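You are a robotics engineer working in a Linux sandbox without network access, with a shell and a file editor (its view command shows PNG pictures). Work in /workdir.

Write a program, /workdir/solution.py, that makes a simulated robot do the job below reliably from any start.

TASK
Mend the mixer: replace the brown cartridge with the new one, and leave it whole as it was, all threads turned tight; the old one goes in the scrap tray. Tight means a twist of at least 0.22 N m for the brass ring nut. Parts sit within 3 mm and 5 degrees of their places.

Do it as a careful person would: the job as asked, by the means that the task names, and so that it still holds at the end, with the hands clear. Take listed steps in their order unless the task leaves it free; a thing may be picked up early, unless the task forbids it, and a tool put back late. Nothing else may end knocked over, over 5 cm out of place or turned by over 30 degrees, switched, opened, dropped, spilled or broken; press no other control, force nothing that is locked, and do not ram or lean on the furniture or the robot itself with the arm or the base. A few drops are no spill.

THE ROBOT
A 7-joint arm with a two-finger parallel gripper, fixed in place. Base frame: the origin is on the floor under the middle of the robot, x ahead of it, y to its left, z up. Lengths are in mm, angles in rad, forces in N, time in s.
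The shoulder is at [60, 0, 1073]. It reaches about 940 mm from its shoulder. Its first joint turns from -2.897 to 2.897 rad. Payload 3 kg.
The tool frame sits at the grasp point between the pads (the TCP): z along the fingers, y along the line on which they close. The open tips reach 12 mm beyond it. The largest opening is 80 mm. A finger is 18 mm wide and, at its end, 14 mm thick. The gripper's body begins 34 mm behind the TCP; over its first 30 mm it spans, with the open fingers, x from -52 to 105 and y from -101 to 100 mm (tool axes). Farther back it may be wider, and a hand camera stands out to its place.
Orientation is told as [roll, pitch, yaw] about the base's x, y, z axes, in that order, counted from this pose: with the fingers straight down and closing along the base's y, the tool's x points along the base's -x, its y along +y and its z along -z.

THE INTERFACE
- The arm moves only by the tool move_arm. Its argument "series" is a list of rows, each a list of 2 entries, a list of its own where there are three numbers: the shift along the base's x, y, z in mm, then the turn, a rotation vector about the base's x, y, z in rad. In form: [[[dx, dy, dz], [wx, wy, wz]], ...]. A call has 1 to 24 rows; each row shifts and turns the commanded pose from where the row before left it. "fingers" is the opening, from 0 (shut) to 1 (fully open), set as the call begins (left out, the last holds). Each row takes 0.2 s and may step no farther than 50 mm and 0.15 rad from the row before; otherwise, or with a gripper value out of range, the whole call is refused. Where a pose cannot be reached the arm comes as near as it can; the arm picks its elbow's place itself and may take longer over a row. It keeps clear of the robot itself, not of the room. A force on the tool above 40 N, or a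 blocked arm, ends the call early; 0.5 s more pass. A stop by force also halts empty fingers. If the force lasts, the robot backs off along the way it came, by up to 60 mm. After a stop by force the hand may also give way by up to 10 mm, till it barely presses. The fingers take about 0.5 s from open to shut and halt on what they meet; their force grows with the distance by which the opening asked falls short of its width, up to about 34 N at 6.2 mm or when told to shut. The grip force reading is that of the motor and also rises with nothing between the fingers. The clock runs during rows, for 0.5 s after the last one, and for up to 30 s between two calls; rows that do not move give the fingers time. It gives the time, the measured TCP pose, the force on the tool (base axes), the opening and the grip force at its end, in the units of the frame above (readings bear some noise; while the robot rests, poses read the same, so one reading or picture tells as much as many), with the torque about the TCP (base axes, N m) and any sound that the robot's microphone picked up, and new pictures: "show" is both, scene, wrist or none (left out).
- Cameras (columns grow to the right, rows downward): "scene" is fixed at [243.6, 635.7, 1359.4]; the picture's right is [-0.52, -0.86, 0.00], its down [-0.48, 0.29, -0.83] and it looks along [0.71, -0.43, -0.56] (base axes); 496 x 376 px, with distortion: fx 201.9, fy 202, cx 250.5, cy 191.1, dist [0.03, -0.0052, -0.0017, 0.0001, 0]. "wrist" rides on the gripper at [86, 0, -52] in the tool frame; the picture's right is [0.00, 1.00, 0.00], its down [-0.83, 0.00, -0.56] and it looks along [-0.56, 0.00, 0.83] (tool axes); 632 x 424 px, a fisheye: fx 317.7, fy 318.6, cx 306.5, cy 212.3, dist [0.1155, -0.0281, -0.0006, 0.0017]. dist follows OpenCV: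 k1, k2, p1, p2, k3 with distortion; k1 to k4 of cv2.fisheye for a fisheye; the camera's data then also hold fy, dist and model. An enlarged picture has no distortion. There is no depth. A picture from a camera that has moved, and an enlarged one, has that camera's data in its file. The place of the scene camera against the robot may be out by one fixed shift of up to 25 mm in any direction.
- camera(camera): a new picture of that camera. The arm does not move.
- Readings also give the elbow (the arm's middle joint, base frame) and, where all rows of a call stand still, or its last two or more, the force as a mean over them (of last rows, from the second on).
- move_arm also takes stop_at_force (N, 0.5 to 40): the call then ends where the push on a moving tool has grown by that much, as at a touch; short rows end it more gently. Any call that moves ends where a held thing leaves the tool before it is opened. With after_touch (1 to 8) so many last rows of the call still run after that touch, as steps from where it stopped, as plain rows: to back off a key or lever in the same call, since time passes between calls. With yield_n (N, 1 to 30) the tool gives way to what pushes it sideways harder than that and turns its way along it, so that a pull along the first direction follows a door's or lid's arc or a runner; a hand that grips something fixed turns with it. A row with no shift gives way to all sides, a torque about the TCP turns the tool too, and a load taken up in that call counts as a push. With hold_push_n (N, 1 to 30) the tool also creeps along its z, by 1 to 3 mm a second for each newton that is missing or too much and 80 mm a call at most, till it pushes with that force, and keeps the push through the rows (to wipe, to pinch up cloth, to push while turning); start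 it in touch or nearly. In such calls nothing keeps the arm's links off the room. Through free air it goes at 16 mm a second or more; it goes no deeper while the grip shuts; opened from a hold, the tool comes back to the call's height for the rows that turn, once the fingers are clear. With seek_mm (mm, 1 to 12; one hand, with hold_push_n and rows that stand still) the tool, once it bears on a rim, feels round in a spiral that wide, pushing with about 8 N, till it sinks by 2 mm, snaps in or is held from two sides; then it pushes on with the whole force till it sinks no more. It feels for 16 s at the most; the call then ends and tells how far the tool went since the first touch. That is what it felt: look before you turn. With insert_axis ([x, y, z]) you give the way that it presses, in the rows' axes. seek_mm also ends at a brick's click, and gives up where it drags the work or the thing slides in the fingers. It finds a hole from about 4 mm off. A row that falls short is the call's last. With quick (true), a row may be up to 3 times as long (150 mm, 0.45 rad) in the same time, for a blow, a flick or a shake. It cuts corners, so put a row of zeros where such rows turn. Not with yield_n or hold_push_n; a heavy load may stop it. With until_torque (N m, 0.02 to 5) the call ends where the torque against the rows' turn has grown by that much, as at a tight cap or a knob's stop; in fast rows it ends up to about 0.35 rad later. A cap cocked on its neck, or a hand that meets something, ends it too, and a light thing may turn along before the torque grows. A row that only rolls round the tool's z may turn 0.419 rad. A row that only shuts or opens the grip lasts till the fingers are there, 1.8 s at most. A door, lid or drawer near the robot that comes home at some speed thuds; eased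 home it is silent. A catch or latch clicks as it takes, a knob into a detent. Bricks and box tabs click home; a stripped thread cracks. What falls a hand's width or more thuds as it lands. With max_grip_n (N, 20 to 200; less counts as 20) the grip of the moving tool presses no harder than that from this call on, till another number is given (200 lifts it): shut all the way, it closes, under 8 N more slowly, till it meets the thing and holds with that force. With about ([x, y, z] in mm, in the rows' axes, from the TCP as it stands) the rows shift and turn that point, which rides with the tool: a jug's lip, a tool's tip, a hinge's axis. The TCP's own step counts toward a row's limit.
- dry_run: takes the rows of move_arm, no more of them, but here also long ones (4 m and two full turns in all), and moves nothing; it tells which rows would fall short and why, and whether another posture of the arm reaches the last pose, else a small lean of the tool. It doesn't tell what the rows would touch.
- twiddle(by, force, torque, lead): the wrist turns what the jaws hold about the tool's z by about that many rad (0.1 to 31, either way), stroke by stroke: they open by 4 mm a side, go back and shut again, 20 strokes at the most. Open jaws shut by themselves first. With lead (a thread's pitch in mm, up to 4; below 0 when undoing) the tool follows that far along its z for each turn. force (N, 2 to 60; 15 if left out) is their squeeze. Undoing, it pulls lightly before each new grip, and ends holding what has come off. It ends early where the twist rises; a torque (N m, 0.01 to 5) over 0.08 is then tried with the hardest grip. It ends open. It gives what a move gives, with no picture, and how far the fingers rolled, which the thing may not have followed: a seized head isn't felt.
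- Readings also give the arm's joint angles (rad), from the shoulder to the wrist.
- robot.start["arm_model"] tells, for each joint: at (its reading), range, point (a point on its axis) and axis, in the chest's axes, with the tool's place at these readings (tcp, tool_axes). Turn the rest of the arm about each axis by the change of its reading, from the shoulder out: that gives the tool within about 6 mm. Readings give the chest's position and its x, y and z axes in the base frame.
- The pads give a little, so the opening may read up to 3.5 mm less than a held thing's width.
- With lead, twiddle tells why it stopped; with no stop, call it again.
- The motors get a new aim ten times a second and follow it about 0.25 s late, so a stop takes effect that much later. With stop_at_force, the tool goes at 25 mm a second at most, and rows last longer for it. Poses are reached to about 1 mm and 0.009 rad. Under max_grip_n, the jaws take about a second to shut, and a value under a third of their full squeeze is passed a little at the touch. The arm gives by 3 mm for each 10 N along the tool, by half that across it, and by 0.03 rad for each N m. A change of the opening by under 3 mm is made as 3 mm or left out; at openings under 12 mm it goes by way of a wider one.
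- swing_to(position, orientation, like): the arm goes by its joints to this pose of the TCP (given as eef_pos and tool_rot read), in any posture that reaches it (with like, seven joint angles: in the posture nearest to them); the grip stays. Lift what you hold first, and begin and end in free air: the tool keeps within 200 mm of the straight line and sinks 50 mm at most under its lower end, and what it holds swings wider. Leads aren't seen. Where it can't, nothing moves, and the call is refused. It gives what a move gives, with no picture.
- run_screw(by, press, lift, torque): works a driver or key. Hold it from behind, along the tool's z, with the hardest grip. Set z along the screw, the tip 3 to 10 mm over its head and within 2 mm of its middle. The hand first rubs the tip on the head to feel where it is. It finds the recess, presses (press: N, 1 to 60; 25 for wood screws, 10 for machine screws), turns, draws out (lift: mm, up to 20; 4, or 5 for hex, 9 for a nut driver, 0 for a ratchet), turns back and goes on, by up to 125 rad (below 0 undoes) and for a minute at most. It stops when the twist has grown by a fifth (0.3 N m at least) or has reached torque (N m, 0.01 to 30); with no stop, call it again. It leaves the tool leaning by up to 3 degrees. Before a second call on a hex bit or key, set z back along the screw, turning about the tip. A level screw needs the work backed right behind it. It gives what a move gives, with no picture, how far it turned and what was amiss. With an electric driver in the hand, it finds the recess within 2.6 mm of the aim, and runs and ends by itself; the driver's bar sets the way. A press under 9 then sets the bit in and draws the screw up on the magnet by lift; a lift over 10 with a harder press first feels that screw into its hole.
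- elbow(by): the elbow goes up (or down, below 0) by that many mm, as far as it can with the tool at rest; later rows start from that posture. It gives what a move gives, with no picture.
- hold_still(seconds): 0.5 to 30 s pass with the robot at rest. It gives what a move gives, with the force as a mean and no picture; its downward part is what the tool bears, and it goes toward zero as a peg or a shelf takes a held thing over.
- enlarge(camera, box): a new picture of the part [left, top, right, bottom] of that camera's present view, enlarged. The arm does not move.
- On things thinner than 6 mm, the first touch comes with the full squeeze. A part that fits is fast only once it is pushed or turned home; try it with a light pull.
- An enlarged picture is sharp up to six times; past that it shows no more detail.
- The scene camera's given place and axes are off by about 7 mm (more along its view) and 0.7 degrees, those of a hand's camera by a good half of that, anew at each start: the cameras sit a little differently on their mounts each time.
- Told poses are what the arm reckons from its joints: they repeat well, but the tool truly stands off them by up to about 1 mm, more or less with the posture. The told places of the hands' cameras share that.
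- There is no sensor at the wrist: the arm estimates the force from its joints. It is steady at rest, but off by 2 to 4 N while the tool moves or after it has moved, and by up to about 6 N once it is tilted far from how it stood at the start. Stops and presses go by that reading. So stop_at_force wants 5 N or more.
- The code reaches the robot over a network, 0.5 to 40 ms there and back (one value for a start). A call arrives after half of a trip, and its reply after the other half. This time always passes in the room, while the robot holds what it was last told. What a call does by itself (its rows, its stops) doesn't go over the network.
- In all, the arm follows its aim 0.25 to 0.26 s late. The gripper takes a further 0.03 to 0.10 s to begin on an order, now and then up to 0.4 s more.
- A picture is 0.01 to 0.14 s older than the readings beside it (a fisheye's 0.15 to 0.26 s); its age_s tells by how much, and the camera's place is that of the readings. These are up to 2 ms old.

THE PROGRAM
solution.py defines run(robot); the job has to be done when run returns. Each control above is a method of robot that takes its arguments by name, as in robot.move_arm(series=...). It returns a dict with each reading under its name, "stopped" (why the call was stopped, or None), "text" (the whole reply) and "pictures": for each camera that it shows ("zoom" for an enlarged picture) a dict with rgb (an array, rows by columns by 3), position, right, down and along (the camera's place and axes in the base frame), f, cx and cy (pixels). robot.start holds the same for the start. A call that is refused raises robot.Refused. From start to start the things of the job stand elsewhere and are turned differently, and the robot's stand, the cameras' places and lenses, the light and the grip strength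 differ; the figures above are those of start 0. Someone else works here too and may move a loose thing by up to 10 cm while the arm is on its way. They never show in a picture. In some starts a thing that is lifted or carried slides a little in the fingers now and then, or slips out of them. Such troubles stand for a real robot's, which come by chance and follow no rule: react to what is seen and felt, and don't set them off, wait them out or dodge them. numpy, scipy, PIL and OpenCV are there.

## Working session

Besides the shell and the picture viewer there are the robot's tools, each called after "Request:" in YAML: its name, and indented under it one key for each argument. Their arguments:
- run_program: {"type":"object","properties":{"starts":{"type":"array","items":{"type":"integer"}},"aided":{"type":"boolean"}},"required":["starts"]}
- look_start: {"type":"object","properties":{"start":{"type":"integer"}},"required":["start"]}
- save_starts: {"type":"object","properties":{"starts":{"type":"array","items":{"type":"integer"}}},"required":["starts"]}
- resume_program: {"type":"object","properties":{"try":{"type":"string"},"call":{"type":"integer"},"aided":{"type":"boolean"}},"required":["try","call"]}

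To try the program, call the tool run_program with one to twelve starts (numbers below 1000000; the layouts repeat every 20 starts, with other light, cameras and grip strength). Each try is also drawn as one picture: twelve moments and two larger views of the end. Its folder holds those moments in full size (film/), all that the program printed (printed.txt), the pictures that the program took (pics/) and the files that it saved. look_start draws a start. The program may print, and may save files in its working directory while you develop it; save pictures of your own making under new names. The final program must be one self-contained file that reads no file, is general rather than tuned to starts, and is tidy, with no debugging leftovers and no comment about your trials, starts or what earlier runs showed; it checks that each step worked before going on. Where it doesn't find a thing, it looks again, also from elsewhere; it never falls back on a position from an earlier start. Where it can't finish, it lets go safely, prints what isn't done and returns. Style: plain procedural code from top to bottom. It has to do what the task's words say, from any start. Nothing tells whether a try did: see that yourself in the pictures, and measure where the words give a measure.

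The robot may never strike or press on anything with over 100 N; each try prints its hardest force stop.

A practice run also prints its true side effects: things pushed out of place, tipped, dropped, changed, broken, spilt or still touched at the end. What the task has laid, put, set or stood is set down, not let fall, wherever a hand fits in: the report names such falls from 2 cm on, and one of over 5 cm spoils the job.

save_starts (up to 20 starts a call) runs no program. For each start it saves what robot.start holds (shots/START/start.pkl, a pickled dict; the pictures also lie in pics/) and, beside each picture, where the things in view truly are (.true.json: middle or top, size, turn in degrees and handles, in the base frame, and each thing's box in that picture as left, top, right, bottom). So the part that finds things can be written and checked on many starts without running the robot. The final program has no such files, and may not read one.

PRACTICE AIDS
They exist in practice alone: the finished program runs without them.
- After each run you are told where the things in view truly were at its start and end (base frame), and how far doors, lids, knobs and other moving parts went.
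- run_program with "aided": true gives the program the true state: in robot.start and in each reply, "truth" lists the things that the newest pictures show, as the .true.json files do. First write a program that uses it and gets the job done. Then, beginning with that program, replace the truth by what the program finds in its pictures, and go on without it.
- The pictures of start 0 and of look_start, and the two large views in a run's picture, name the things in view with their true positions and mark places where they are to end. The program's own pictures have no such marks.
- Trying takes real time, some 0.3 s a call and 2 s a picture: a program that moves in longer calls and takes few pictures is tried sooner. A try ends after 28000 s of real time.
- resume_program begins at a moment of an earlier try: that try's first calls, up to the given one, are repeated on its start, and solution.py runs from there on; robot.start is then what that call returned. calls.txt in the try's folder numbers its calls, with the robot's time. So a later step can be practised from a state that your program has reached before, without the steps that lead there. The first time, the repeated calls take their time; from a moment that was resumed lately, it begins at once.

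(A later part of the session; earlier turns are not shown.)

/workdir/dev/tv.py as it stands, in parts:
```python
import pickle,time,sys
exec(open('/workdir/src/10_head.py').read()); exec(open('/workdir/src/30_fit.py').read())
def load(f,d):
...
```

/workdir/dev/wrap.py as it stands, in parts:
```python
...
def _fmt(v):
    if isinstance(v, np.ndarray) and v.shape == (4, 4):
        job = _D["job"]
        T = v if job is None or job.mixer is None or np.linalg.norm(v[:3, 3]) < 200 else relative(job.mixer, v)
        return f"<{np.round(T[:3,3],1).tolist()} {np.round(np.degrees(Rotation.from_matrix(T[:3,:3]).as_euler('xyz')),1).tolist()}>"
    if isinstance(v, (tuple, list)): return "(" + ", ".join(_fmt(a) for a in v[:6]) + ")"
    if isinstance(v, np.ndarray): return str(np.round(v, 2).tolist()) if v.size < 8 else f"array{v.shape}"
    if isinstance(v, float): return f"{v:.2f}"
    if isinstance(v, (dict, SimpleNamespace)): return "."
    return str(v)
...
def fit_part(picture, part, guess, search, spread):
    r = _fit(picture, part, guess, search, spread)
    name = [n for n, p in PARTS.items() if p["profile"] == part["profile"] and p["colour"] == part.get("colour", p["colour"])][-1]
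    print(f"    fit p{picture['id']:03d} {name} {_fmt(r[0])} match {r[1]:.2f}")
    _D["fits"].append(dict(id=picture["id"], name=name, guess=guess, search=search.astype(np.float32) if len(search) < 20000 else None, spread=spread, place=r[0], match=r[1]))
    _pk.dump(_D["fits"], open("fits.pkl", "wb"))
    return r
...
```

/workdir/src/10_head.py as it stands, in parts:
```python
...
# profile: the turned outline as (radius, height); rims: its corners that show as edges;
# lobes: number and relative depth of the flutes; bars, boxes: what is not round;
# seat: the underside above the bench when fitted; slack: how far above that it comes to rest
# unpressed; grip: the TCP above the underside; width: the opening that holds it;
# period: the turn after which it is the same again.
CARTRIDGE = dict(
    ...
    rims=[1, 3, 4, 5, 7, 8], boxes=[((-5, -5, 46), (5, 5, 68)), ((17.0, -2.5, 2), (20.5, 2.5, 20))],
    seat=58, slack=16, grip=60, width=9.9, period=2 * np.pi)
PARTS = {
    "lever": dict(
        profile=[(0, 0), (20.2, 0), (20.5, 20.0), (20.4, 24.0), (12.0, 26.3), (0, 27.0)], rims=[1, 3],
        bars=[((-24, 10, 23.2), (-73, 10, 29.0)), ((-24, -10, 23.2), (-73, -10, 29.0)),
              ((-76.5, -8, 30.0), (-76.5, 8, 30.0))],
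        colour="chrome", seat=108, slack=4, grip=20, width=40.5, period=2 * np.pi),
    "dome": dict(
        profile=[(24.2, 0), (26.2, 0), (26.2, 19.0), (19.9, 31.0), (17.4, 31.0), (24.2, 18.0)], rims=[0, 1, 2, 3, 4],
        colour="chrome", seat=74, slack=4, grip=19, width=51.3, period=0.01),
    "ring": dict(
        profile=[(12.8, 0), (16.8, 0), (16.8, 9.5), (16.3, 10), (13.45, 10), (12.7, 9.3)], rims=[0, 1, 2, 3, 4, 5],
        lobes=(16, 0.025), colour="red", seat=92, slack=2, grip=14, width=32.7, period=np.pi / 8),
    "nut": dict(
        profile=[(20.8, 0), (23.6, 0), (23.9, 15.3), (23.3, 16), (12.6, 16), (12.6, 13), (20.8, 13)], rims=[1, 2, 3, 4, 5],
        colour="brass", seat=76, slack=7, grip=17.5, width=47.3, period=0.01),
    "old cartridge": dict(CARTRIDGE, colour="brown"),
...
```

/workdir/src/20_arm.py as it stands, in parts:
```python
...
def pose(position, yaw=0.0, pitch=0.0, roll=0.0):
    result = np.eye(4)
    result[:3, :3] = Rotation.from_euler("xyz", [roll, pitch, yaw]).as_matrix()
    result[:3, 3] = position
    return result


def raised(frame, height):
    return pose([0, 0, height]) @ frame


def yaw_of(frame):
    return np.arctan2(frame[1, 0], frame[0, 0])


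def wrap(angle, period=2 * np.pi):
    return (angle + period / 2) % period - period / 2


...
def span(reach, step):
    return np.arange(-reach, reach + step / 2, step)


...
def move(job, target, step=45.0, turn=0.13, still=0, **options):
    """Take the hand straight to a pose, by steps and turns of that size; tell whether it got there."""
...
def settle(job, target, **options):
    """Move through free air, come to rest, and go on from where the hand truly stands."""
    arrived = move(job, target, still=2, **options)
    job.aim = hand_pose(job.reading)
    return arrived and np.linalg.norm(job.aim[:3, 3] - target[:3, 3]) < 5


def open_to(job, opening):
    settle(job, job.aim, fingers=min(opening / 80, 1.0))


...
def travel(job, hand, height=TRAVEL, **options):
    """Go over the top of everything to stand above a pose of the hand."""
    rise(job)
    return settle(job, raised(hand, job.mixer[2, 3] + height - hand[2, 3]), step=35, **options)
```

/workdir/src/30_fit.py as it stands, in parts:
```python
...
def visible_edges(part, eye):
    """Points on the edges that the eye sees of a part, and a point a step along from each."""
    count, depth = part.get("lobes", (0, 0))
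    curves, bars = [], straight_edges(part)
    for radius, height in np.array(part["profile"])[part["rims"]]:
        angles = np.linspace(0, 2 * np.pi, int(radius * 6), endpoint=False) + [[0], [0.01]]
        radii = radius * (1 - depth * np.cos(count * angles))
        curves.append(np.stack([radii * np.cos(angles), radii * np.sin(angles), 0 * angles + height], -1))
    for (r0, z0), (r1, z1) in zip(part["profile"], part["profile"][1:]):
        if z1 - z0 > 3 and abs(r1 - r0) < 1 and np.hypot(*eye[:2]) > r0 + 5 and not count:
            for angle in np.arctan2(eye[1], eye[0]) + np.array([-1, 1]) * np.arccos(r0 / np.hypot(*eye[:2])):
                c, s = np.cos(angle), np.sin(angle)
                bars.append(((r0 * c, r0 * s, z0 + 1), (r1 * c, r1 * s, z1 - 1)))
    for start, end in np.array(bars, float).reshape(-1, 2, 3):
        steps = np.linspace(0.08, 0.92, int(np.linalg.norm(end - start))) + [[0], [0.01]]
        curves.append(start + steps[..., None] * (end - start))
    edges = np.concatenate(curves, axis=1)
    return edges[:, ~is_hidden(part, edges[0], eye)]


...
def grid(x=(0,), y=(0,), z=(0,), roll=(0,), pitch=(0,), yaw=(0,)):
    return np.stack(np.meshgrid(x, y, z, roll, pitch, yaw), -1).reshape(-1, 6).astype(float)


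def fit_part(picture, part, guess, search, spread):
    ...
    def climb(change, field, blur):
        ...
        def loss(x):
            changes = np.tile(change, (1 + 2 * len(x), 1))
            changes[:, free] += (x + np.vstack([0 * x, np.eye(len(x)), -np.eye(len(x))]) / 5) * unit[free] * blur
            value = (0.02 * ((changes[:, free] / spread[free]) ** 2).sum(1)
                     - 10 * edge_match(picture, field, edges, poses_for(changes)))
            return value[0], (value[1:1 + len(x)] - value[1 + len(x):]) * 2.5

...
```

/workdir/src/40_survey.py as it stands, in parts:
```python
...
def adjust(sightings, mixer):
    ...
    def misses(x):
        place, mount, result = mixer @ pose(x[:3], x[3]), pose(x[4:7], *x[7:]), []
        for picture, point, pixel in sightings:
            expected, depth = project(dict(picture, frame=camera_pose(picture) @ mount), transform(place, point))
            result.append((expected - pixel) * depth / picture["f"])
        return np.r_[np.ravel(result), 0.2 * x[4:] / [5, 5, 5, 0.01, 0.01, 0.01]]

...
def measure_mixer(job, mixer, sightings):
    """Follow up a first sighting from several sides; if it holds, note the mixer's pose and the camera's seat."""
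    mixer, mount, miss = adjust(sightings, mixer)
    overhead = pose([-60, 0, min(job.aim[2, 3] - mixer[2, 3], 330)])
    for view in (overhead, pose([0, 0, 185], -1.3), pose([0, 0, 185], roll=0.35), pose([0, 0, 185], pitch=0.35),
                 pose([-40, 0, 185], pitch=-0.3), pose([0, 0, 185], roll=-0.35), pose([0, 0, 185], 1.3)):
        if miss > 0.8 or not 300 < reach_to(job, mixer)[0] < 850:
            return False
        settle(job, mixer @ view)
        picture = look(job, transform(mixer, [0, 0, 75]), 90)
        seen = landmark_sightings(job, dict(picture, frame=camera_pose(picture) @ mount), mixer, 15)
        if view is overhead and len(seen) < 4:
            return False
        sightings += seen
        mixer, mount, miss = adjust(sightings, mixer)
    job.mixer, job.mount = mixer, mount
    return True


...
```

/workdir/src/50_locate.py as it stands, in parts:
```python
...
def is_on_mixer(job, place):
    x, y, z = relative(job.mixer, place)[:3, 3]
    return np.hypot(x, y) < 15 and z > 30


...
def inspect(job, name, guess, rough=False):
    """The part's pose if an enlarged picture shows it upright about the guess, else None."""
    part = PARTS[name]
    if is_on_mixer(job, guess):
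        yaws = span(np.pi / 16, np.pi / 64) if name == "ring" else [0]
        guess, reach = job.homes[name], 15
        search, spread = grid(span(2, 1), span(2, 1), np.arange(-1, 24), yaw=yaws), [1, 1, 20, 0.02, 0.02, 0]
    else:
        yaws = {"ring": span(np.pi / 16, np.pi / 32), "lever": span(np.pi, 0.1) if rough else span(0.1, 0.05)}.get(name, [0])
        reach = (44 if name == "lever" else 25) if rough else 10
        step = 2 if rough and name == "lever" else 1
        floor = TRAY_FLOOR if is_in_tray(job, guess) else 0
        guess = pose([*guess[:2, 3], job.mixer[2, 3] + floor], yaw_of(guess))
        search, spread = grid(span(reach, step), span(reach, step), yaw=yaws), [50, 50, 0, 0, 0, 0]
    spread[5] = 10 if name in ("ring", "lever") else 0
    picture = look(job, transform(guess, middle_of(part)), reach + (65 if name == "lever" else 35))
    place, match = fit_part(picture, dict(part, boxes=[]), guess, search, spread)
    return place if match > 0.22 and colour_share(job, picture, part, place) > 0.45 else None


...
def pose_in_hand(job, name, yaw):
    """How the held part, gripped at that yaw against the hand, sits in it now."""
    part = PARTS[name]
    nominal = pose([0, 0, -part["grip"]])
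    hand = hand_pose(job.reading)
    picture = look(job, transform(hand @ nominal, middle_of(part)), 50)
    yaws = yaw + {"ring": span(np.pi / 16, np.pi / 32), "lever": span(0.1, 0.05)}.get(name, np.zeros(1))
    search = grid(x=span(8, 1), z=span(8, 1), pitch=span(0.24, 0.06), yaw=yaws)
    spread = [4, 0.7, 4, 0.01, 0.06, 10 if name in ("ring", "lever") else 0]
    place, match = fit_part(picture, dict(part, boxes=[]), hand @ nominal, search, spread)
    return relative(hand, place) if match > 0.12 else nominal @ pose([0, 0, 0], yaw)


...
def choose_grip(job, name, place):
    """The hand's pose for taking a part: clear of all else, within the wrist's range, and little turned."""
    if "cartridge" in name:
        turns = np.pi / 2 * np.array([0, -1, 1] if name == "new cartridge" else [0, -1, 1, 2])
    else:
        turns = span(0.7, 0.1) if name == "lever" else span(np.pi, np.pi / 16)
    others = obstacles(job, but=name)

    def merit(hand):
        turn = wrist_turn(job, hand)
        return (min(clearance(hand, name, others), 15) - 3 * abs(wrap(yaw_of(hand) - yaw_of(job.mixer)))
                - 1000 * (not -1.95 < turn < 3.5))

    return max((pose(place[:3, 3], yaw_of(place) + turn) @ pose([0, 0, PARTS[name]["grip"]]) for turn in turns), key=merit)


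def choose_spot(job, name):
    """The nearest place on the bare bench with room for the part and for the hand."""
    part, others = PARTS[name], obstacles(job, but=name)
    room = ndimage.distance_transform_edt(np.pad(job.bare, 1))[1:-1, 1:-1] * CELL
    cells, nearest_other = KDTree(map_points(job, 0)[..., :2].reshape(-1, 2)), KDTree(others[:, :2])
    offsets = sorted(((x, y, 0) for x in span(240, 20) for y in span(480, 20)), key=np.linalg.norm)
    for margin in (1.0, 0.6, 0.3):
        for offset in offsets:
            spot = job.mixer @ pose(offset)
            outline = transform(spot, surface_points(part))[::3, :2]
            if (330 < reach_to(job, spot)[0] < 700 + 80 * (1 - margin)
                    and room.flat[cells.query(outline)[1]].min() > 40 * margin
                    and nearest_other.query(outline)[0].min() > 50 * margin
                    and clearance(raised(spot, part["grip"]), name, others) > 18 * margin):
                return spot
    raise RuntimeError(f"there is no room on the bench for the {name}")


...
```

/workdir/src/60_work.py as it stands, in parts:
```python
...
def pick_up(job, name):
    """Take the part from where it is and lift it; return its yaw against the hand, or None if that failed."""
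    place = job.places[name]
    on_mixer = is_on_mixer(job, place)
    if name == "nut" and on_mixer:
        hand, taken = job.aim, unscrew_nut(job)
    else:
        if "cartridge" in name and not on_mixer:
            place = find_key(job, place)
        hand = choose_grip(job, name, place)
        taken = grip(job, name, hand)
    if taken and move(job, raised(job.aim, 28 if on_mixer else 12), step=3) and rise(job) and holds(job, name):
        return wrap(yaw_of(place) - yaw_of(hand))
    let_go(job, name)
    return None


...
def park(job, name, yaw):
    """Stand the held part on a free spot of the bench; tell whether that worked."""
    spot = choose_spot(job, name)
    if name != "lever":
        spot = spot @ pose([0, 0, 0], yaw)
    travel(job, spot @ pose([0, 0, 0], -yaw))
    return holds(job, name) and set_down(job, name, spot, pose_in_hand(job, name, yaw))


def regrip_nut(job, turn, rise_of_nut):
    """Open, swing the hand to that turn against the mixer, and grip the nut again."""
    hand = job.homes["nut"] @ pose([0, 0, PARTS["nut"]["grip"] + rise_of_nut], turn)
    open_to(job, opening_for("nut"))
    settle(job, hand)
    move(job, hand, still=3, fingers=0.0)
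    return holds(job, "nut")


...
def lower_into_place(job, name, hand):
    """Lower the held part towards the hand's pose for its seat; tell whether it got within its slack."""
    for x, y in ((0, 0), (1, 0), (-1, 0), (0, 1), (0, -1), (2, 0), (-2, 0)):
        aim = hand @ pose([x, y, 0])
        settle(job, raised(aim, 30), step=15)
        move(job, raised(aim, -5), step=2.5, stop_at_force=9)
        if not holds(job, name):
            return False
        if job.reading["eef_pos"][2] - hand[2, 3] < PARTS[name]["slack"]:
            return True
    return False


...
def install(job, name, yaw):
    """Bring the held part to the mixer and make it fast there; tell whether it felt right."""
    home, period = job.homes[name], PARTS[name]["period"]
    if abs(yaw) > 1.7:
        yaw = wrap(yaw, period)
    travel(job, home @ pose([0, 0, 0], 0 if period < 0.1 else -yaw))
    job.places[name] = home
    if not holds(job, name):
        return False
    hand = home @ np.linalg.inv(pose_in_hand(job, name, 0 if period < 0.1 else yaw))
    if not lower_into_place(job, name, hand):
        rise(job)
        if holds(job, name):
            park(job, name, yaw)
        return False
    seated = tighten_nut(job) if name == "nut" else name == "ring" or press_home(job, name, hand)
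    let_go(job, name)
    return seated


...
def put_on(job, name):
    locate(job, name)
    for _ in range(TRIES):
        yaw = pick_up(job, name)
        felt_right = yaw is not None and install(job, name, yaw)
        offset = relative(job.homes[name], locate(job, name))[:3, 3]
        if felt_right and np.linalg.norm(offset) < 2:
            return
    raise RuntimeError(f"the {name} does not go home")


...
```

```bash
cd /workdir && grep -m1 -o "STOP.*" runs/020_start3/log.txt; cat > dev/ed.py <<'E'
def sub(f,*pairs):
    f='/workdir/src/'+f if '/' not in f else f
    s=open(f).read()
    for a,b in zip(pairs[::2],pairs[1::2]):
        assert s.count(a)==1,(f,s.count(a),a); s=s.replace(a,b)
    open(f,'w').write(s)
def between(f,a,b,new):
    f='/workdir/src/'+f; s=open(f).read(); i=s.index(a); j=s.index(b,i+1) if b else len(s); open(f,'w').write(s[:i]+new+s[j:])
E
python - <<'E'
exec(open('dev/ed.py').read())
sub('10_head.py','width=9.9, period=2 * np.pi)','width=9.9, symmetry=1)','width=40.5, period=2 * np.pi)','width=40.5, symmetry=1)','width=51.3, period=0.01','width=51.3, symmetry=0','period=np.pi / 8','symmetry=16','width=47.3, period=0.01','width=47.3, symmetry=0',
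 '# period: the turn after which it is the same again.','# symmetry: how often in a turn it is the same again, 0 if it is round.',
 '''              ((-76.5, -8, 30.0), (-76.5, 8, 30.0))],''','''              ((-76.5, -8, 30.0), (-76.5, 8, 30.0))], dots=[(0, 5, 27.2), (0, -5, 27.2)],''',
 '(26.2, 19.0), (19.9','(26.2, 20.0), (19.9', 'bars, boxes: what','bars, boxes, dots: what')
sub('20_arm.py','    settle(job, job.aim, fingers=min(opening / 80, 1.0))','    move(job, job.aim, still=2, fingers=opening / 80)')
sub('30_fit.py','''    for (r0, z0), (r1, z1) in zip(''','''    for middle in part.get("dots", []):
        angles = np.linspace(0, 2 * np.pi, 50, endpoint=False) + [[0], [0.01]]
        curves.append(middle + 2.5 * np.stack([np.cos(angles), np.sin(angles), 0 * angles], -1))
    for (r0, z0), (r1, z1) in zip(''',
 '0.02 * ((changes[:, free] / spread[free]) ** 2).sum(1)','0.1 * np.log1p((changes[:, free] / spread[free]) ** 2).sum(1)')
sub('40_survey.py','0.2 * x[4:] / [5, 5, 5, 0.01, 0.01, 0.01]','0.2 * x[4:] / [5, 5, 10, 0.01, 0.01, 0.01]',
 '''    for view in (overhead, pose([0, 0, 185], -1.3), pose([0, 0, 185], roll=0.35), pose([0, 0, 185], pitch=0.35),
                 pose([-40, 0, 185], pitch=-0.3), pose([0, 0, 185], roll=-0.35), pose([0, 0, 185], 1.3)):''',
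 '''    for view in (overhead, pose([0, 0, 210], roll=0.35), pose([0, 0, 185], -1.3), pose([0, 0, 185], pitch=0.35),
                 pose([-40, 0, 185], pitch=-0.3), pose([0, 0, 185], roll=-0.35), pose([0, 0, 185], 1.3), pose([0, 0, 175])):''')
sub('50_locate.py','''        search, spread = grid(span(2, 1), span(2, 1), np.arange(-1, 24), yaw=yaws), [1, 1, 20, 0.02, 0.02, 0]
''','''        search, spread = grid(span(5, 1), span(5, 1), np.arange(-1, 24), yaw=yaws), [0.3, 0.3, 20, 0.01, 0.01, 0]
        if "cartridge" in name:
            part = dict(part, profile=[(0, 26), (17.5, 26)] + part["profile"][4:], rims=[2, 3, 5, 6])
''','spread = [4, 0.7, 4, 0.01, 0.06,','spread = [3, 0.5, 3, 0.01, 0.04,',
 '''    if "cartridge" in name:
        turns =''','''    if is_on_mixer(job, place):
        turns = [0]
    elif "cartridge" in name:
        turns =''','key=np.linalg.norm)\n    for margin','\n                     key=lambda offset: np.linalg.norm(offset) + 2 * max(offset[0], 0))\n    for margin')
sub('60_work.py','''        return wrap(yaw_of(place) - yaw_of(hand))
''','''        yaw, symmetry = wrap(yaw_of(place) - yaw_of(hand)), PARTS[name]["symmetry"]
        return 0.0 if not symmetry else yaw if abs(yaw) < 1.7 else wrap(yaw, 2 * np.pi / symmetry)
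''','''    home, period = job.homes[name], PARTS[name]["period"]
    if abs(yaw) > 1.7:
        yaw = wrap(yaw, period)
    travel(job, home @ pose([0, 0, 0], 0 if period < 0.1 else -yaw))
''','''    home = job.homes[name]
    travel(job, home @ pose([0, 0, 0], -yaw))
''','pose_in_hand(job, name, 0 if period < 0.1 else yaw)','pose_in_hand(job, name, yaw)',
'''    settle(job, hand)
    move(job, hand, still=3, fingers=0.0)
''','''    settle(job, hand, turn=0.2)
    move(job, job.aim, still=3, fingers=0.0)
'''.replace(', turn=0.2',''),
'''    for x, y in ((0, 0), (1, 0), (-1, 0), (0, 1), (0, -1), (2, 0), (-2, 0)):
        aim = hand @ pose([x, y, 0])
        settle(job, raised(aim, 30), step=15)
''','''    for x, y in ((0, 0), (0, 0), (1, 0), (-1, 0), (0, 1), (0, -1), (2, 0), (-2, 0)):
        aim = hand @ pose([x, y, 0])
        settle(job, raised(aim, 33), step=15)
        settle(job, raised(aim, 30))
''','np.linalg.norm(offset) < 2:','np.linalg.norm(offset) < 2.5:')
sub('/workdir/dev/wrap.py','if p["profile"] == part["profile"] and','if p["profile"][-1] == part["profile"][-1] and','''
    if isinstance(v, (tuple, list)): return "(" + ", ".join(_fmt(a) for a in v[:6]) + ")"''','''
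    if isinstance(v, (tuple, list)): return "(" + ", ".join(_fmt(a) for a in v[:3]) + ")"''')
E
dev/build.sh
```

```text
STOP stopped in row 10: the force on the tool changed by as much as was asked; the commanded po 
1093 solution.py
```

Request:
run_program:
  starts: [3,12,14,15]
  aided: true

```text
start 3: the program ran to its end; ended at 301 s after 171 calls; force stops 0; side effects: none; picture: runs/021_start3/film.png
truly, at the start (base frame, mm): cartridge middle [379.0, 354.0, 774.0], turned 153.0 degrees; chrome dome middle [549.0, 338.0, 830.0], turned -45.0 degrees; chrome lever middle [530.0, 318.0, 864.0], turned -45.0 degrees; scrap tray top [701.0, 146.0, 744.0], turned -63.0 degrees
truly, at the end (base frame, mm): cartridge middle [379.0, 354.0, 774.0], turned 153.0 degrees; red limit ring middle [280.0, 464.0, 745.0], turned -45.0 degrees; brass ring nut middle [268.0, 614.0, 748.0], turned -85.0 degrees; chrome dome middle [352.0, 537.0, 756.0], turned -45.0 degrees; chrome lever middle [446.0, 460.0, 756.0], turned -47.0 degrees; brown cartridge middle [642.0, 216.0, 774.0], turned -39.0 degrees; scrap tray top [701.0, 146.0, 744.0], turned -63.0 degrees; tap leaflet middle [759.0, 475.0, 873.0], turned -41.0 degrees; scrap tray middle [701.0, 146.0, 753.0], turned -63.0 degrees
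Stopped because the old cartridge is not in the tray. Not done: scrap the old cartridge, put on the new cartridge, put on the nut, put on the ring, put on the dome, put on the lever.

start 12: the program ran to its end; ended at 784 s after 476 calls; force stops 1, the hardest at 40 N; side effects: none; picture: runs/021_start12/film.png
truly, at the start (base frame, mm): cartridge middle [633.0, -64.0, 774.0], turned -168.0 degrees; chrome dome middle [677.0, -300.0, 830.0], turned -90.0 degrees; chrome lever middle [649.0, -300.0, 864.0], turned -90.0 degrees; scrap tray top [729.0, -514.0, 744.0], turned -110.0 degrees
truly, at the end (base frame, mm): cartridge middle [679.0, -300.0, 832.0], turned -90.0 degrees; red limit ring middle [677.0, -300.0, 837.0], turned -89.0 degrees; brass ring nut middle [677.0, -300.0, 824.0], turned -137.0 degrees; chrome dome middle [677.0, -300.0, 830.0], turned -91.0 degrees; chrome lever middle [630.0, 80.0, 756.0], turned -90.0 degrees; brown cartridge middle [708.0, -497.0, 778.0], turned -129.0 degrees; scrap tray top [729.0, -514.0, 744.0], turned -110.0 degrees; scrap tray middle [729.0, -514.0, 753.0], turned -110.0 degrees; tap leaflet middle [963.0, -349.0, 873.0], turned -85.0 degrees
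Stopped because the dome does not go home. Not done: put on the dome, put on the lever.

start 14: the program ran to its end; ended at 787 s after 480 calls; force stops 0; side effects: none; picture: runs/021_start14/film.png
truly, at the start (base frame, mm): cartridge middle [469.0, 107.0, 774.0], turned 127.0 degrees; chrome dome middle [514.0, 231.0, 830.0], turned -45.0 degrees; chrome lever middle [494.0, 211.0, 864.0], turned -45.0 degrees; scrap tray top [649.0, 123.0, 744.0], turned -43.0 degrees
truly, at the end (base frame, mm): cartridge middle [515.0, 233.0, 832.0], turned -45.0 degrees; red limit ring middle [514.0, 231.0, 837.0], turned -45.0 degrees; brass ring nut middle [514.0, 231.0, 824.0], turned 157.0 degrees; chrome dome middle [514.0, 231.0, 830.0], turned -45.0 degrees; chrome lever middle [380.0, 323.0, 756.0], turned -45.0 degrees; brown cartridge middle [649.0, 123.0, 778.0], turned -78.0 degrees; scrap tray top [649.0, 123.0, 744.0], turned -43.0 degrees; scrap tray middle [649.0, 123.0, 753.0], turned -43.0 degrees; tap leaflet middle [691.0, 417.0, 873.0], turned -26.0 degrees
Stopped because the dome does not go home. Not done: put on the dome, put on the lever.

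start 15: the program ran to its end; ended at 626 s after 356 calls; force stops 0; side effects: none; picture: runs/021_start15/film.png
truly, at the start (base frame, mm): cartridge middle [348.0, 468.0, 774.0], turned 98.0 degrees; chrome dome middle [300.0, 577.0, 830.0], turned 0.0 degrees; chrome lever middle [300.0, 549.0, 864.0], turned 0.0 degrees; scrap tray top [476.0, 584.0, 744.0], turned -9.0 degrees
truly, at the end (base frame, mm): chrome dome middle [300.0, 577.0, 830.0], turned 0.0 degrees; chrome lever middle [299.0, 549.0, 864.0], turned -2.0 degrees; brown cartridge middle [476.0, 586.0, 778.0], turned -36.0 degrees; scrap tray top [476.0, 584.0, 744.0], turned -9.0 degrees; scrap tray middle [476.0, 584.0, 753.0], turned -9.0 degrees; tap leaflet middle [317.0, 909.0, 873.0], turned 7.0 degrees
The mixer is mended and the old cartridge is in the scrap tray.
```

```bash
cd /workdir; sed -n '/===== scrap/,$p' runs/021_start3/log.txt | cut -c1-240 | head -90
```

```text
===== scrap old cartridge
  choose_grip(old cartridge, <[0.0, 0.0, 58.0] [0.0, 0.0, -0.0]>) -> <[0.0, 0.0, 118.0] [0.0, 0.0, -0.0]> [#122 cpu 0.0]
      #123 t241.7 d[282.0, -277.0, 0.1] w0.00 {'fingers': 0.4} <[-0.1, -0.6, 164.6] [0.0, -0.1, -0.1]> F [0.4, 1.8, -0.5] Tz -0.09 o 32.3 0.1  
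      #124 t242.8 d[-0.3, 0.5, -10.6] w0.00  <[-0.1, 0.5, 154.2] [0.2, 0.4, -0.0]> F [0.6, 1.3, 0.1] Tz -0.05 o 32.3 0.1  
      #125 t245.1 d[0.5, -0.3, -36.2] w0.00 {'stop_at_force': 12} <[0.4, 0.2, 118.3] [0.0, -0.2, 0.1]> F [0.0, 0.3, -0.5] Tz -0.04 o 32.3 0.0  
      #126 t246.5 d[0, 0, 0] w0.00 {'fingers': 0.0} <[0.4, 0.2, 118.4] [-0.1, -0.2, -0.0]> F [-0.1, 0.3, -0.2] Tz -0.04 o 9.9 42.5  
  grip(old cartridge, <[0.0, 0.0, 118.0] [0.0, 0.0, -0.0]>) -> True [#126 cpu 0.0]
      #127 t249.0 d[0.0, 0.0, 28.0] w0.00  <[-0.1, -0.5, 147.8] [0.0, -0.2, 0.0]> F [0.2, 0.9, 0.5] Tz -0.2 o 9.9 42.0  
      #128 t249.7 d[0.0, 0.0, 19.0] w0.00  <[0.4, -0.1, 165.4] [-0.0, -0.1, -0.0]> F [2.9, 2.7, -0.8] Tz -0.12 o 9.9 41.7  
  pick_up(old cartridge) -> 0.00 [#128 cpu 0.0]
      #129 t251.5 d[117.3, -227.4, 15.0] w0.00  <[-61.0, -194.1, 177.3] [0.2, -0.2, 0.0]> F [1.2, -0.1, -0.8] Tz -0.06 o 0.0 30.5 STOP stopped in row 7: the held thing left the tool; the commanded pose is now the measured one ['heard: thud'
  tray_in(.) -> (<[-30.4, -249.2, 0.0] [0.0, 0.0, -18.4]>, [55.76, 67.14]) [#130 cpu 0.0]
  find_tray() -> (<[-30.4, -249.2, 0.0] [0.0, 0.0, -18.4]>, [55.76, 67.14]) [#130 cpu 0.0]
      #131 t252.9 d[0, 0, 0] w0.00 {'fingers': 1.0} <[-60.9, -194.3, 177.3] [0.2, -0.2, 0.0]> F [1.6, 0.5, -1.1] Tz -0.07 o 79.9 0.0  
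      #132 t255.0 d[-93.9, 180.5, -12.3] w-0.00 {'fingers': 1.0} <[-0.6, 0.3, 164.5] [0.2, -0.2, 0.0]> F [1.7, 0.7, 0.8] Tz -0.08 o 79.9 0.1  
    fit p133 old cartridge <[-2.2, -0.1, 52.8] [0.0, 0.0, 0.0]> match 0.25
    share 0.54
  inspect(old cartridge, <[0.0, 0.0, 58.0] [0.0, 0.0, -0.0]>) -> <[-2.2, -0.1, 52.8] [0.0, 0.0, 0.0]> TRUE [-22.0, -150.9, -0.2] yaw 6 tilt 0 [#133 cpu 0.4]
  locate(old cartridge) -> <[-2.2, -0.1, 52.8] [0.0, 0.0, 0.0]> TRUE [-22.0, -150.9, -0.2] yaw 6 tilt 0 [#133 cpu 0.4]
  choose_grip(old cartridge, <[-2.2, -0.1, 52.8] [0.0, 0.0, 0.0]>) -> <[-2.2, -0.1, 112.8] [0.0, 0.0, 0.0]> [#133 cpu 0.0]
      #134 t256.6 d[-0.9, -1.4, 0.5] w-0.00 {'fingers': 0.4} <[-2.0, -0.5, 164.8] [-0.0, 0.2, 0.0]> F [0.7, 1.6, 0.3] Tz -0.13 o 32.0 0.1  
      #135 t257.8 d[-0.4, 0.2, -16.1] w-0.00  <[-2.6, 0.2, 148.8] [-0.0, 0.2, 0.0]> F [-1.0, 0.7, 0.3] Tz -0.09 o 32.0 0.2  
      #136 t260.1 d[0.5, 0.1, -36.1] w-0.00 {'stop_at_force': 12} <[-1.4, -0.6, 113.0] [-0.2, -0.2, -0.0]> F [-0.9, 1.6, 0.2] Tz -0.06 o 32.0 0.0  
      #137 t261.4 d[0, 0, 0] w0.00 {'fingers': 0.0} <[-1.5, -0.7, 113.1] [-0.2, -0.2, -0.0]> F [-1.0, 1.8, 0.2] Tz -0.07 o 0.0 32.5  
  grip(old cartridge, <[-2.2, -0.1, 112.8] [0.0, 0.0, 0.0]>) -> False [#137 cpu 0.0]
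      #138 t262.6 d[0, 0, 0] w0.00 {'fingers': 0.4} <[-1.5, -0.7, 113.1] [-0.2, -0.2, -0.0]> F [-1.0, 1.7, 0.2] Tz -0.06 o 32.0 0.1  
      #139 t263.7 d[0.0, 0.0, 52.2] w0.00  <[-1.8, -0.5, 164.7] [-0.2, -0.3, -0.0]> F [0.0, -0.3, 0.6] Tz -0.23 o 32.0 0.1  
  pick_up(old cartridge) -> None [#139 cpu 0.0]
      #140 t265.0 d[0, 0, 0] w0.00 {'fingers': 1.0} <[-2.0, -0.3, 164.8] [-0.2, -0.2, -0.0]> F [0.1, 0.0, 0.6] Tz -0.24 o 79.9 0.1  
      #141 t266.0 d[0, 0, 0] w0.00 {'fingers': 1.0} <[-2.0, -0.3, 164.8] [-0.2, -0.2, -0.0]> F [0.1, 0.0, 0.7] Tz -0.23 o 79.9 0.1  
    fit p142 old cartridge <[-2.1, -0.1, 52.3] [0.0, 0.0, 0.0]> match 0.25
    share 0.51
  inspect(old cartridge, <[-2.2, -0.1, 52.8] [0.0, 0.0, 0.0]>) -> <[-2.1, -0.1, 52.3] [0.0, 0.0, 0.0]> TRUE [-22.0, -150.9, -0.2] yaw 6 tilt 0 [#142 cpu 0.5]
  locate(old cartridge) -> <[-2.1, -0.1, 52.3] [0.0, 0.0, 0.0]> TRUE [-22.0, -150.9, -0.2] yaw 6 tilt 0 [#142 cpu 0.5]
  choose_grip(old cartridge, <[-2.1, -0.1, 52.3] [0.0, 0.0, 0.0]>) -> <[-2.1, -0.1, 112.3] [0.0, 0.0, 0.0]> [#142 cpu 0.0]
      #143 t267.6 d[-0.3, 0.0, 0.2] w0.00 {'fingers': 0.4} <[-1.9, -0.4, 165.1] [-0.1, 0.0, -0.0]> F [-0.4, -0.2, 1.1] Tz -0.23 o 32.0 0.1  
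      #144 t268.8 d[-0.4, 0.0, -16.8] w0.00  <[-2.3, 0.8, 149.0] [-0.1, 0.0, -0.0]> F [0.5, 0.7, 1.0] Tz -0.07 o 32.0 0.1  
      #145 t271.1 d[0.7, -0.5, -36.7] w0.00 {'stop_at_force': 12} <[-2.3, -0.8, 111.4] [0.4, -0.1, -0.1]> F [0.2, -0.6, 1.1] Tz 0.2 o 32.0 0.2  
      #146 t272.4 d[0, 0, 0] w0.00 {'fingers': 0.0} <[-2.4, -0.9, 111.4] [0.4, -0.1, -0.1]> F [0.2, -0.5, 1.0] Tz 0.21 o 0.0 32.5  
  grip(old cartridge, <[-2.1, -0.1, 112.3] [0.0, 0.0, 0.0]>) -> False [#146 cpu 0.0]
      #147 t273.6 d[0, 0, 0] w0.00 {'fingers': 0.4} <[-2.4, -0.9, 111.4] [0.4, -0.1, -0.1]> F [0.1, -0.7, 1.1] Tz 0.21 o 32.0 0.0  
      #148 t274.7 d[0.0, 0.0, 52.7] w0.00  <[-2.6, -0.7, 164.6] [0.4, -0.1, -0.1]> F [0.4, 1.1, 0.8] Tz -0.25 o 32.0 0.1  
  pick_up(old cartridge) -> None [#148 cpu 0.0]
      #149 t276.1 d[0, 0, 0] w0.00 {'fingers': 1.0} <[-2.5, -0.7, 164.6] [0.4, -0.1, -0.1]> F [0.4, 1.0, 0.8] Tz -0.25 o 79.9 0.0  
      #150 t277.0 d[0, 0, 0] w0.00 {'fingers': 1.0} <[-2.5, -0.7, 164.6] [0.4, -0.1, -0.1]> F [0.3, 1.0, 0.8] Tz -0.24 o 79.9 0.1  
    fit p151 old cartridge <[-0.1, 0.1, 48.8] [-0.1, -0.0, 0.0]> match 0.23
    share 0.51
  inspect(old cartridge, <[-2.1, -0.1, 52.3] [0.0, 0.0, 0.0]>) -> <[-0.1, 0.1, 48.8] [-0.1, -0.0, 0.0]> TRUE [-22.0, -150.9, -0.2] yaw 6 tilt 0 [#151 cpu 0.5]
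  locate(old cartridge) -> <[-0.1, 0.1, 48.8] [-0.1, -0.0, 0.0]> TRUE [-22.0, -150.9, -0.2] yaw 6 tilt 0 [#151 cpu 0.6]
  choose_grip(old cartridge, <[-0.1, 0.1, 48.8] [-0.1, -0.0, 0.0]>) -> <[-0.1, 0.1, 108.8] [0.0, 0.0, 0.0]> [#151 cpu 0.0]
      #152 t278.7 d[1.2, 2.2, 0.4] w0.00 {'fingers': 0.4} <[0.4, -0.7, 164.8] [-0.1, 0.1, -0.0]> F [0.5, 1.5, 0.4] Tz -0.21 o 32.0 0.1  
      #153 t279.9 d[-0.8, 0.2, -20.1] w0.00  <[-0.4, 0.1, 145.0] [-0.1, 0.1, -0.1]> F [1.0, 2.1, -0.3] Tz -0.08 o 32.0 0.1  
      #154 t282.2 d[0.3, 0.2, -36.3] w0.00 {'stop_at_force': 12} <[-0.1, 0.3, 108.6] [-0.1, 0.1, -0.0]> F [1.1, 1.1, 1.4] Tz -0.02 o 32.0 0.0  
      #155 t283.6 d[0, 0, 0] w0.00 {'fingers': 0.0} <[-0.1, 0.3, 108.7] [-0.1, 0.1, -0.0]> F [0.9, 1.0, 1.3] Tz -0.02 o 0.0 32.6  
  grip(old cartridge, <[-0.1, 0.1, 108.8] [0.0, 0.0, 0.0]>) -> False [#155 cpu 0.0]
      #156 t284.7 d[0, 0, 0] w0.00 {'fingers': 0.4} <[-0.1, 0.3, 108.7] [-0.1, 0.0, -0.0]> F [1.0, 1.1, 1.3] Tz -0.02 o 32.0 0.0  
      #157 t285.8 d[0.0, 0.0, 56.2] w0.00  <[-0.8, 0.6, 164.3] [-0.1, 0.0, -0.0]> F [0.8, 0.0, -1.4] Tz -0.19 o 32.0 0.1  
  pick_up(old cartridge) -> None [#157 cpu 0.0]
      #158 t287.4 d[0, 0, 0] w0.00 {'fingers': 1.0} <[-0.6, 0.8, 164.5] [-0.1, 0.0, 0.3]> F [0.6, 0.1, -1.2] Tz -0.17 o 79.6 0.0  
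      #159 t288.5 d[0.0, 0.0, 0.0] w-0.00 {'fingers': 1.0} <[-0.6, 0.7, 164.5] [-0.1, 0.0, 0.3]> F [0.5, -0.1, -1.1] Tz -0.16 o 79.6 0.0  
    fit p160 old cartridge <[-2.6, -0.1, 52.9] [0.0, -0.0, -0.0]> match 0.25
    share 0.52
  inspect(old cartridge, <[-0.1, 0.1, 48.8] [-0.1, -0.0, 0.0]>) -> <[-2.6, -0.1, 52.9] [0.0, -0.0, -0.0]> TRUE [-22.0, -150.9, -0.2] yaw 6 tilt 0 [#160 cpu 0.5]
  locate(old cartridge) -> <[-2.6, -0.1, 52.9] [0.0, -0.0, -0.0]> TRUE [-22.0, -150.9, -0.2] yaw 6 tilt 0 [#160 cpu 0.5]
  choose_grip(old cartridge, <[-2.6, -0.1, 52.9] [0.0, -0.0, -0.0]>) -> <[-2.6, -0.1, 112.9] [0.0, 0.0, -0.0]> [#160 cpu 0.0]
      #161 t290.2 d[-0.9, -2.0, 0.5] w-0.00 {'fingers': 0.4} <[-1.9, -0.1, 165.5] [0.2, 0.0, -0.2]> F [0.5, 0.7, -1.5] Tz -0.2 o 32.0 0.1  
      #162 t291.3 d[-0.5, -0.5, -16.7] w0.00  <[-3.4, -0.4, 148.4] [0.2, -0.1, 0.3]> F [-0.5, -0.1, -0.2] Tz -0.15 o 32.0 0.0  
      #163 t293.6 d[0.3, 0.8, -35.6] w-0.00 {'stop_at_force': 12} <[-2.1, 0.8, 113.0] [-0.3, 0.1, -0.1]> F [-2.5, 0.5, 0.0] Tz -0.01 o 32.0 0.1  
      #164 t295.0 d[0, 0, 0] w0.00 {'fingers': 0.0} <[-2.1, 0.8, 112.9] [-0.3, 0.1, -0.1]> F [-2.5, 0.4, 0.0] Tz -0.03 o 0.0 32.3  
  grip(old cartridge, <[-2.6, -0.1, 112.9] [0.0, 0.0, -0.0]>) -> False [#164 cpu 0.0]
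      #165 t296.1 d[0, 0, 0] w0.00 {'fingers': 0.4} <[-2.0, 0.5, 114.0] [-0.3, 0.1, -0.1]> F [-2.8, 0.8, 0.0] Tz -0.07 o 32.0 0.1  
      #166 t297.2 d[0.0, 0.0, 52.1] w0.00  <[-2.3, 0.3, 165.9] [-0.3, 0.1, -0.1]> F [0.3, 0.8, 1.2] Tz -0.22 o 32.0 0.1  
  pick_up(old cartridge) -> None [#166 cpu 0.0]
      #167 t298.6 d[0, 0, 0] w0.00 {'fingers': 1.0} <[-2.2, 0.3, 165.9] [-0.3, 0.1, -0.1]> F [0.4, 0.9, 1.4] Tz -0.22 o 79.6 0.0  
      #168 t299.5 d[0, 0, 0] w0.00 {'fingers': 1.0} <[-2.2, 0.3, 165.9] [-0.3, 0.1, -0.1]> F [0.4, 0.8, 1.4] Tz -0.22 o 79.6 0.1  
    fit p169 old cartridge <[-6.9, 0.1, 61.9] [-0.0, -0.1, 0.0]> match 0.28
    share 0.50
  inspect(old cartridge, <[-2.6, -0.1, 52.9] [0.0, -0.0, -0.0]>) -> <[-6.9, 0.1, 61.9] [-0.0, -0.1, 0.0]> TRUE [-22.0, -150.9, -0.2] yaw 6 tilt 0 [#169 cpu 0.5]
  locate(old cartridge) -> <[-6.9, 0.1, 61.9] [-0.0, -0.1, 0.0]> TRUE [-22.0, -150.9, -0.2] yaw 6 tilt 0 [#169 cpu 0.5]
      #170 t301.0 d[0, 0, 0] w0.00 {'fingers': 1.0} <[-2.2, 0.3, 165.9] [-0.3, 0.1, -0.1]> F [0.3, 1.0, 1.4] Tz -0.2 o 79.6 0.1  
  give_up() -> None [#170 cpu 0.0]
Stopped because the old cartridge is not in the tray. Not done: scrap the old cartridge, put on the new cartridge, put on the nut, put on the ring, put on the dome, put on the lever.
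END {'name': 'cartridge', 'centre': [379.0, 354.0, 774.0], 'size': [35.0, 38.0, 68.0], 'yaw': 153.0, 'tilt': 0, 'foot_top_z': [740.0, 808.0]}
END {'name': 'red limit ring', 'centre': [280.0, 464.0, 745.0], 'size': [33.0, 33.0, 10.0], 'yaw': -45.0, 'tilt': 0, 'foot_top_z': [740.0, 750.0]}
END {'name': 'brass ring nut', 'centre': [268.0, 614.0, 748.0], 'size': [47.0, 47.0, 16.0], 'yaw': -85.0, 'tilt': 0, 'foot_top_z': [740.0, 756.0]}
END {'name': 'chrome dome', 'centre': [352.0, 537.0, 756.0], 'size': [52.0, 52.0, 31.0], 'yaw': -45.0, 'tilt': 0, 'foot_top_z': [740.0, 771.0]}
END {'name': 'chrome lever', 'centre': [446.0, 460.0, 756.0], 'size': [42.0, 98.0, 31.0], 'yaw': -47.0, 'tilt': 0, 'foot_top_z': [740.0, 771.0]}
END {'name': 'brown cartridge', 'centre': [642.0, 216.0, 774.0], 'size': [35.0, 38.0, 68.0], 'yaw': -39.0, 'tilt': 0, 'foot_top_z': [740.0, 808.0]}
END {'name': 'scrap tray', 'top': [701.0, 146.0, 744.0], 'size': [124.0, 104.0], 'yaw': -63.0}
END {'name': 'tap leaflet', 'centre': [759.0, 475.0, 873.0], 'size': [420.0, 193.0, 265.0], 'yaw': -41.0, 'tilt': 0, 'foot_top_z': [740.0, 1005.0]}
```

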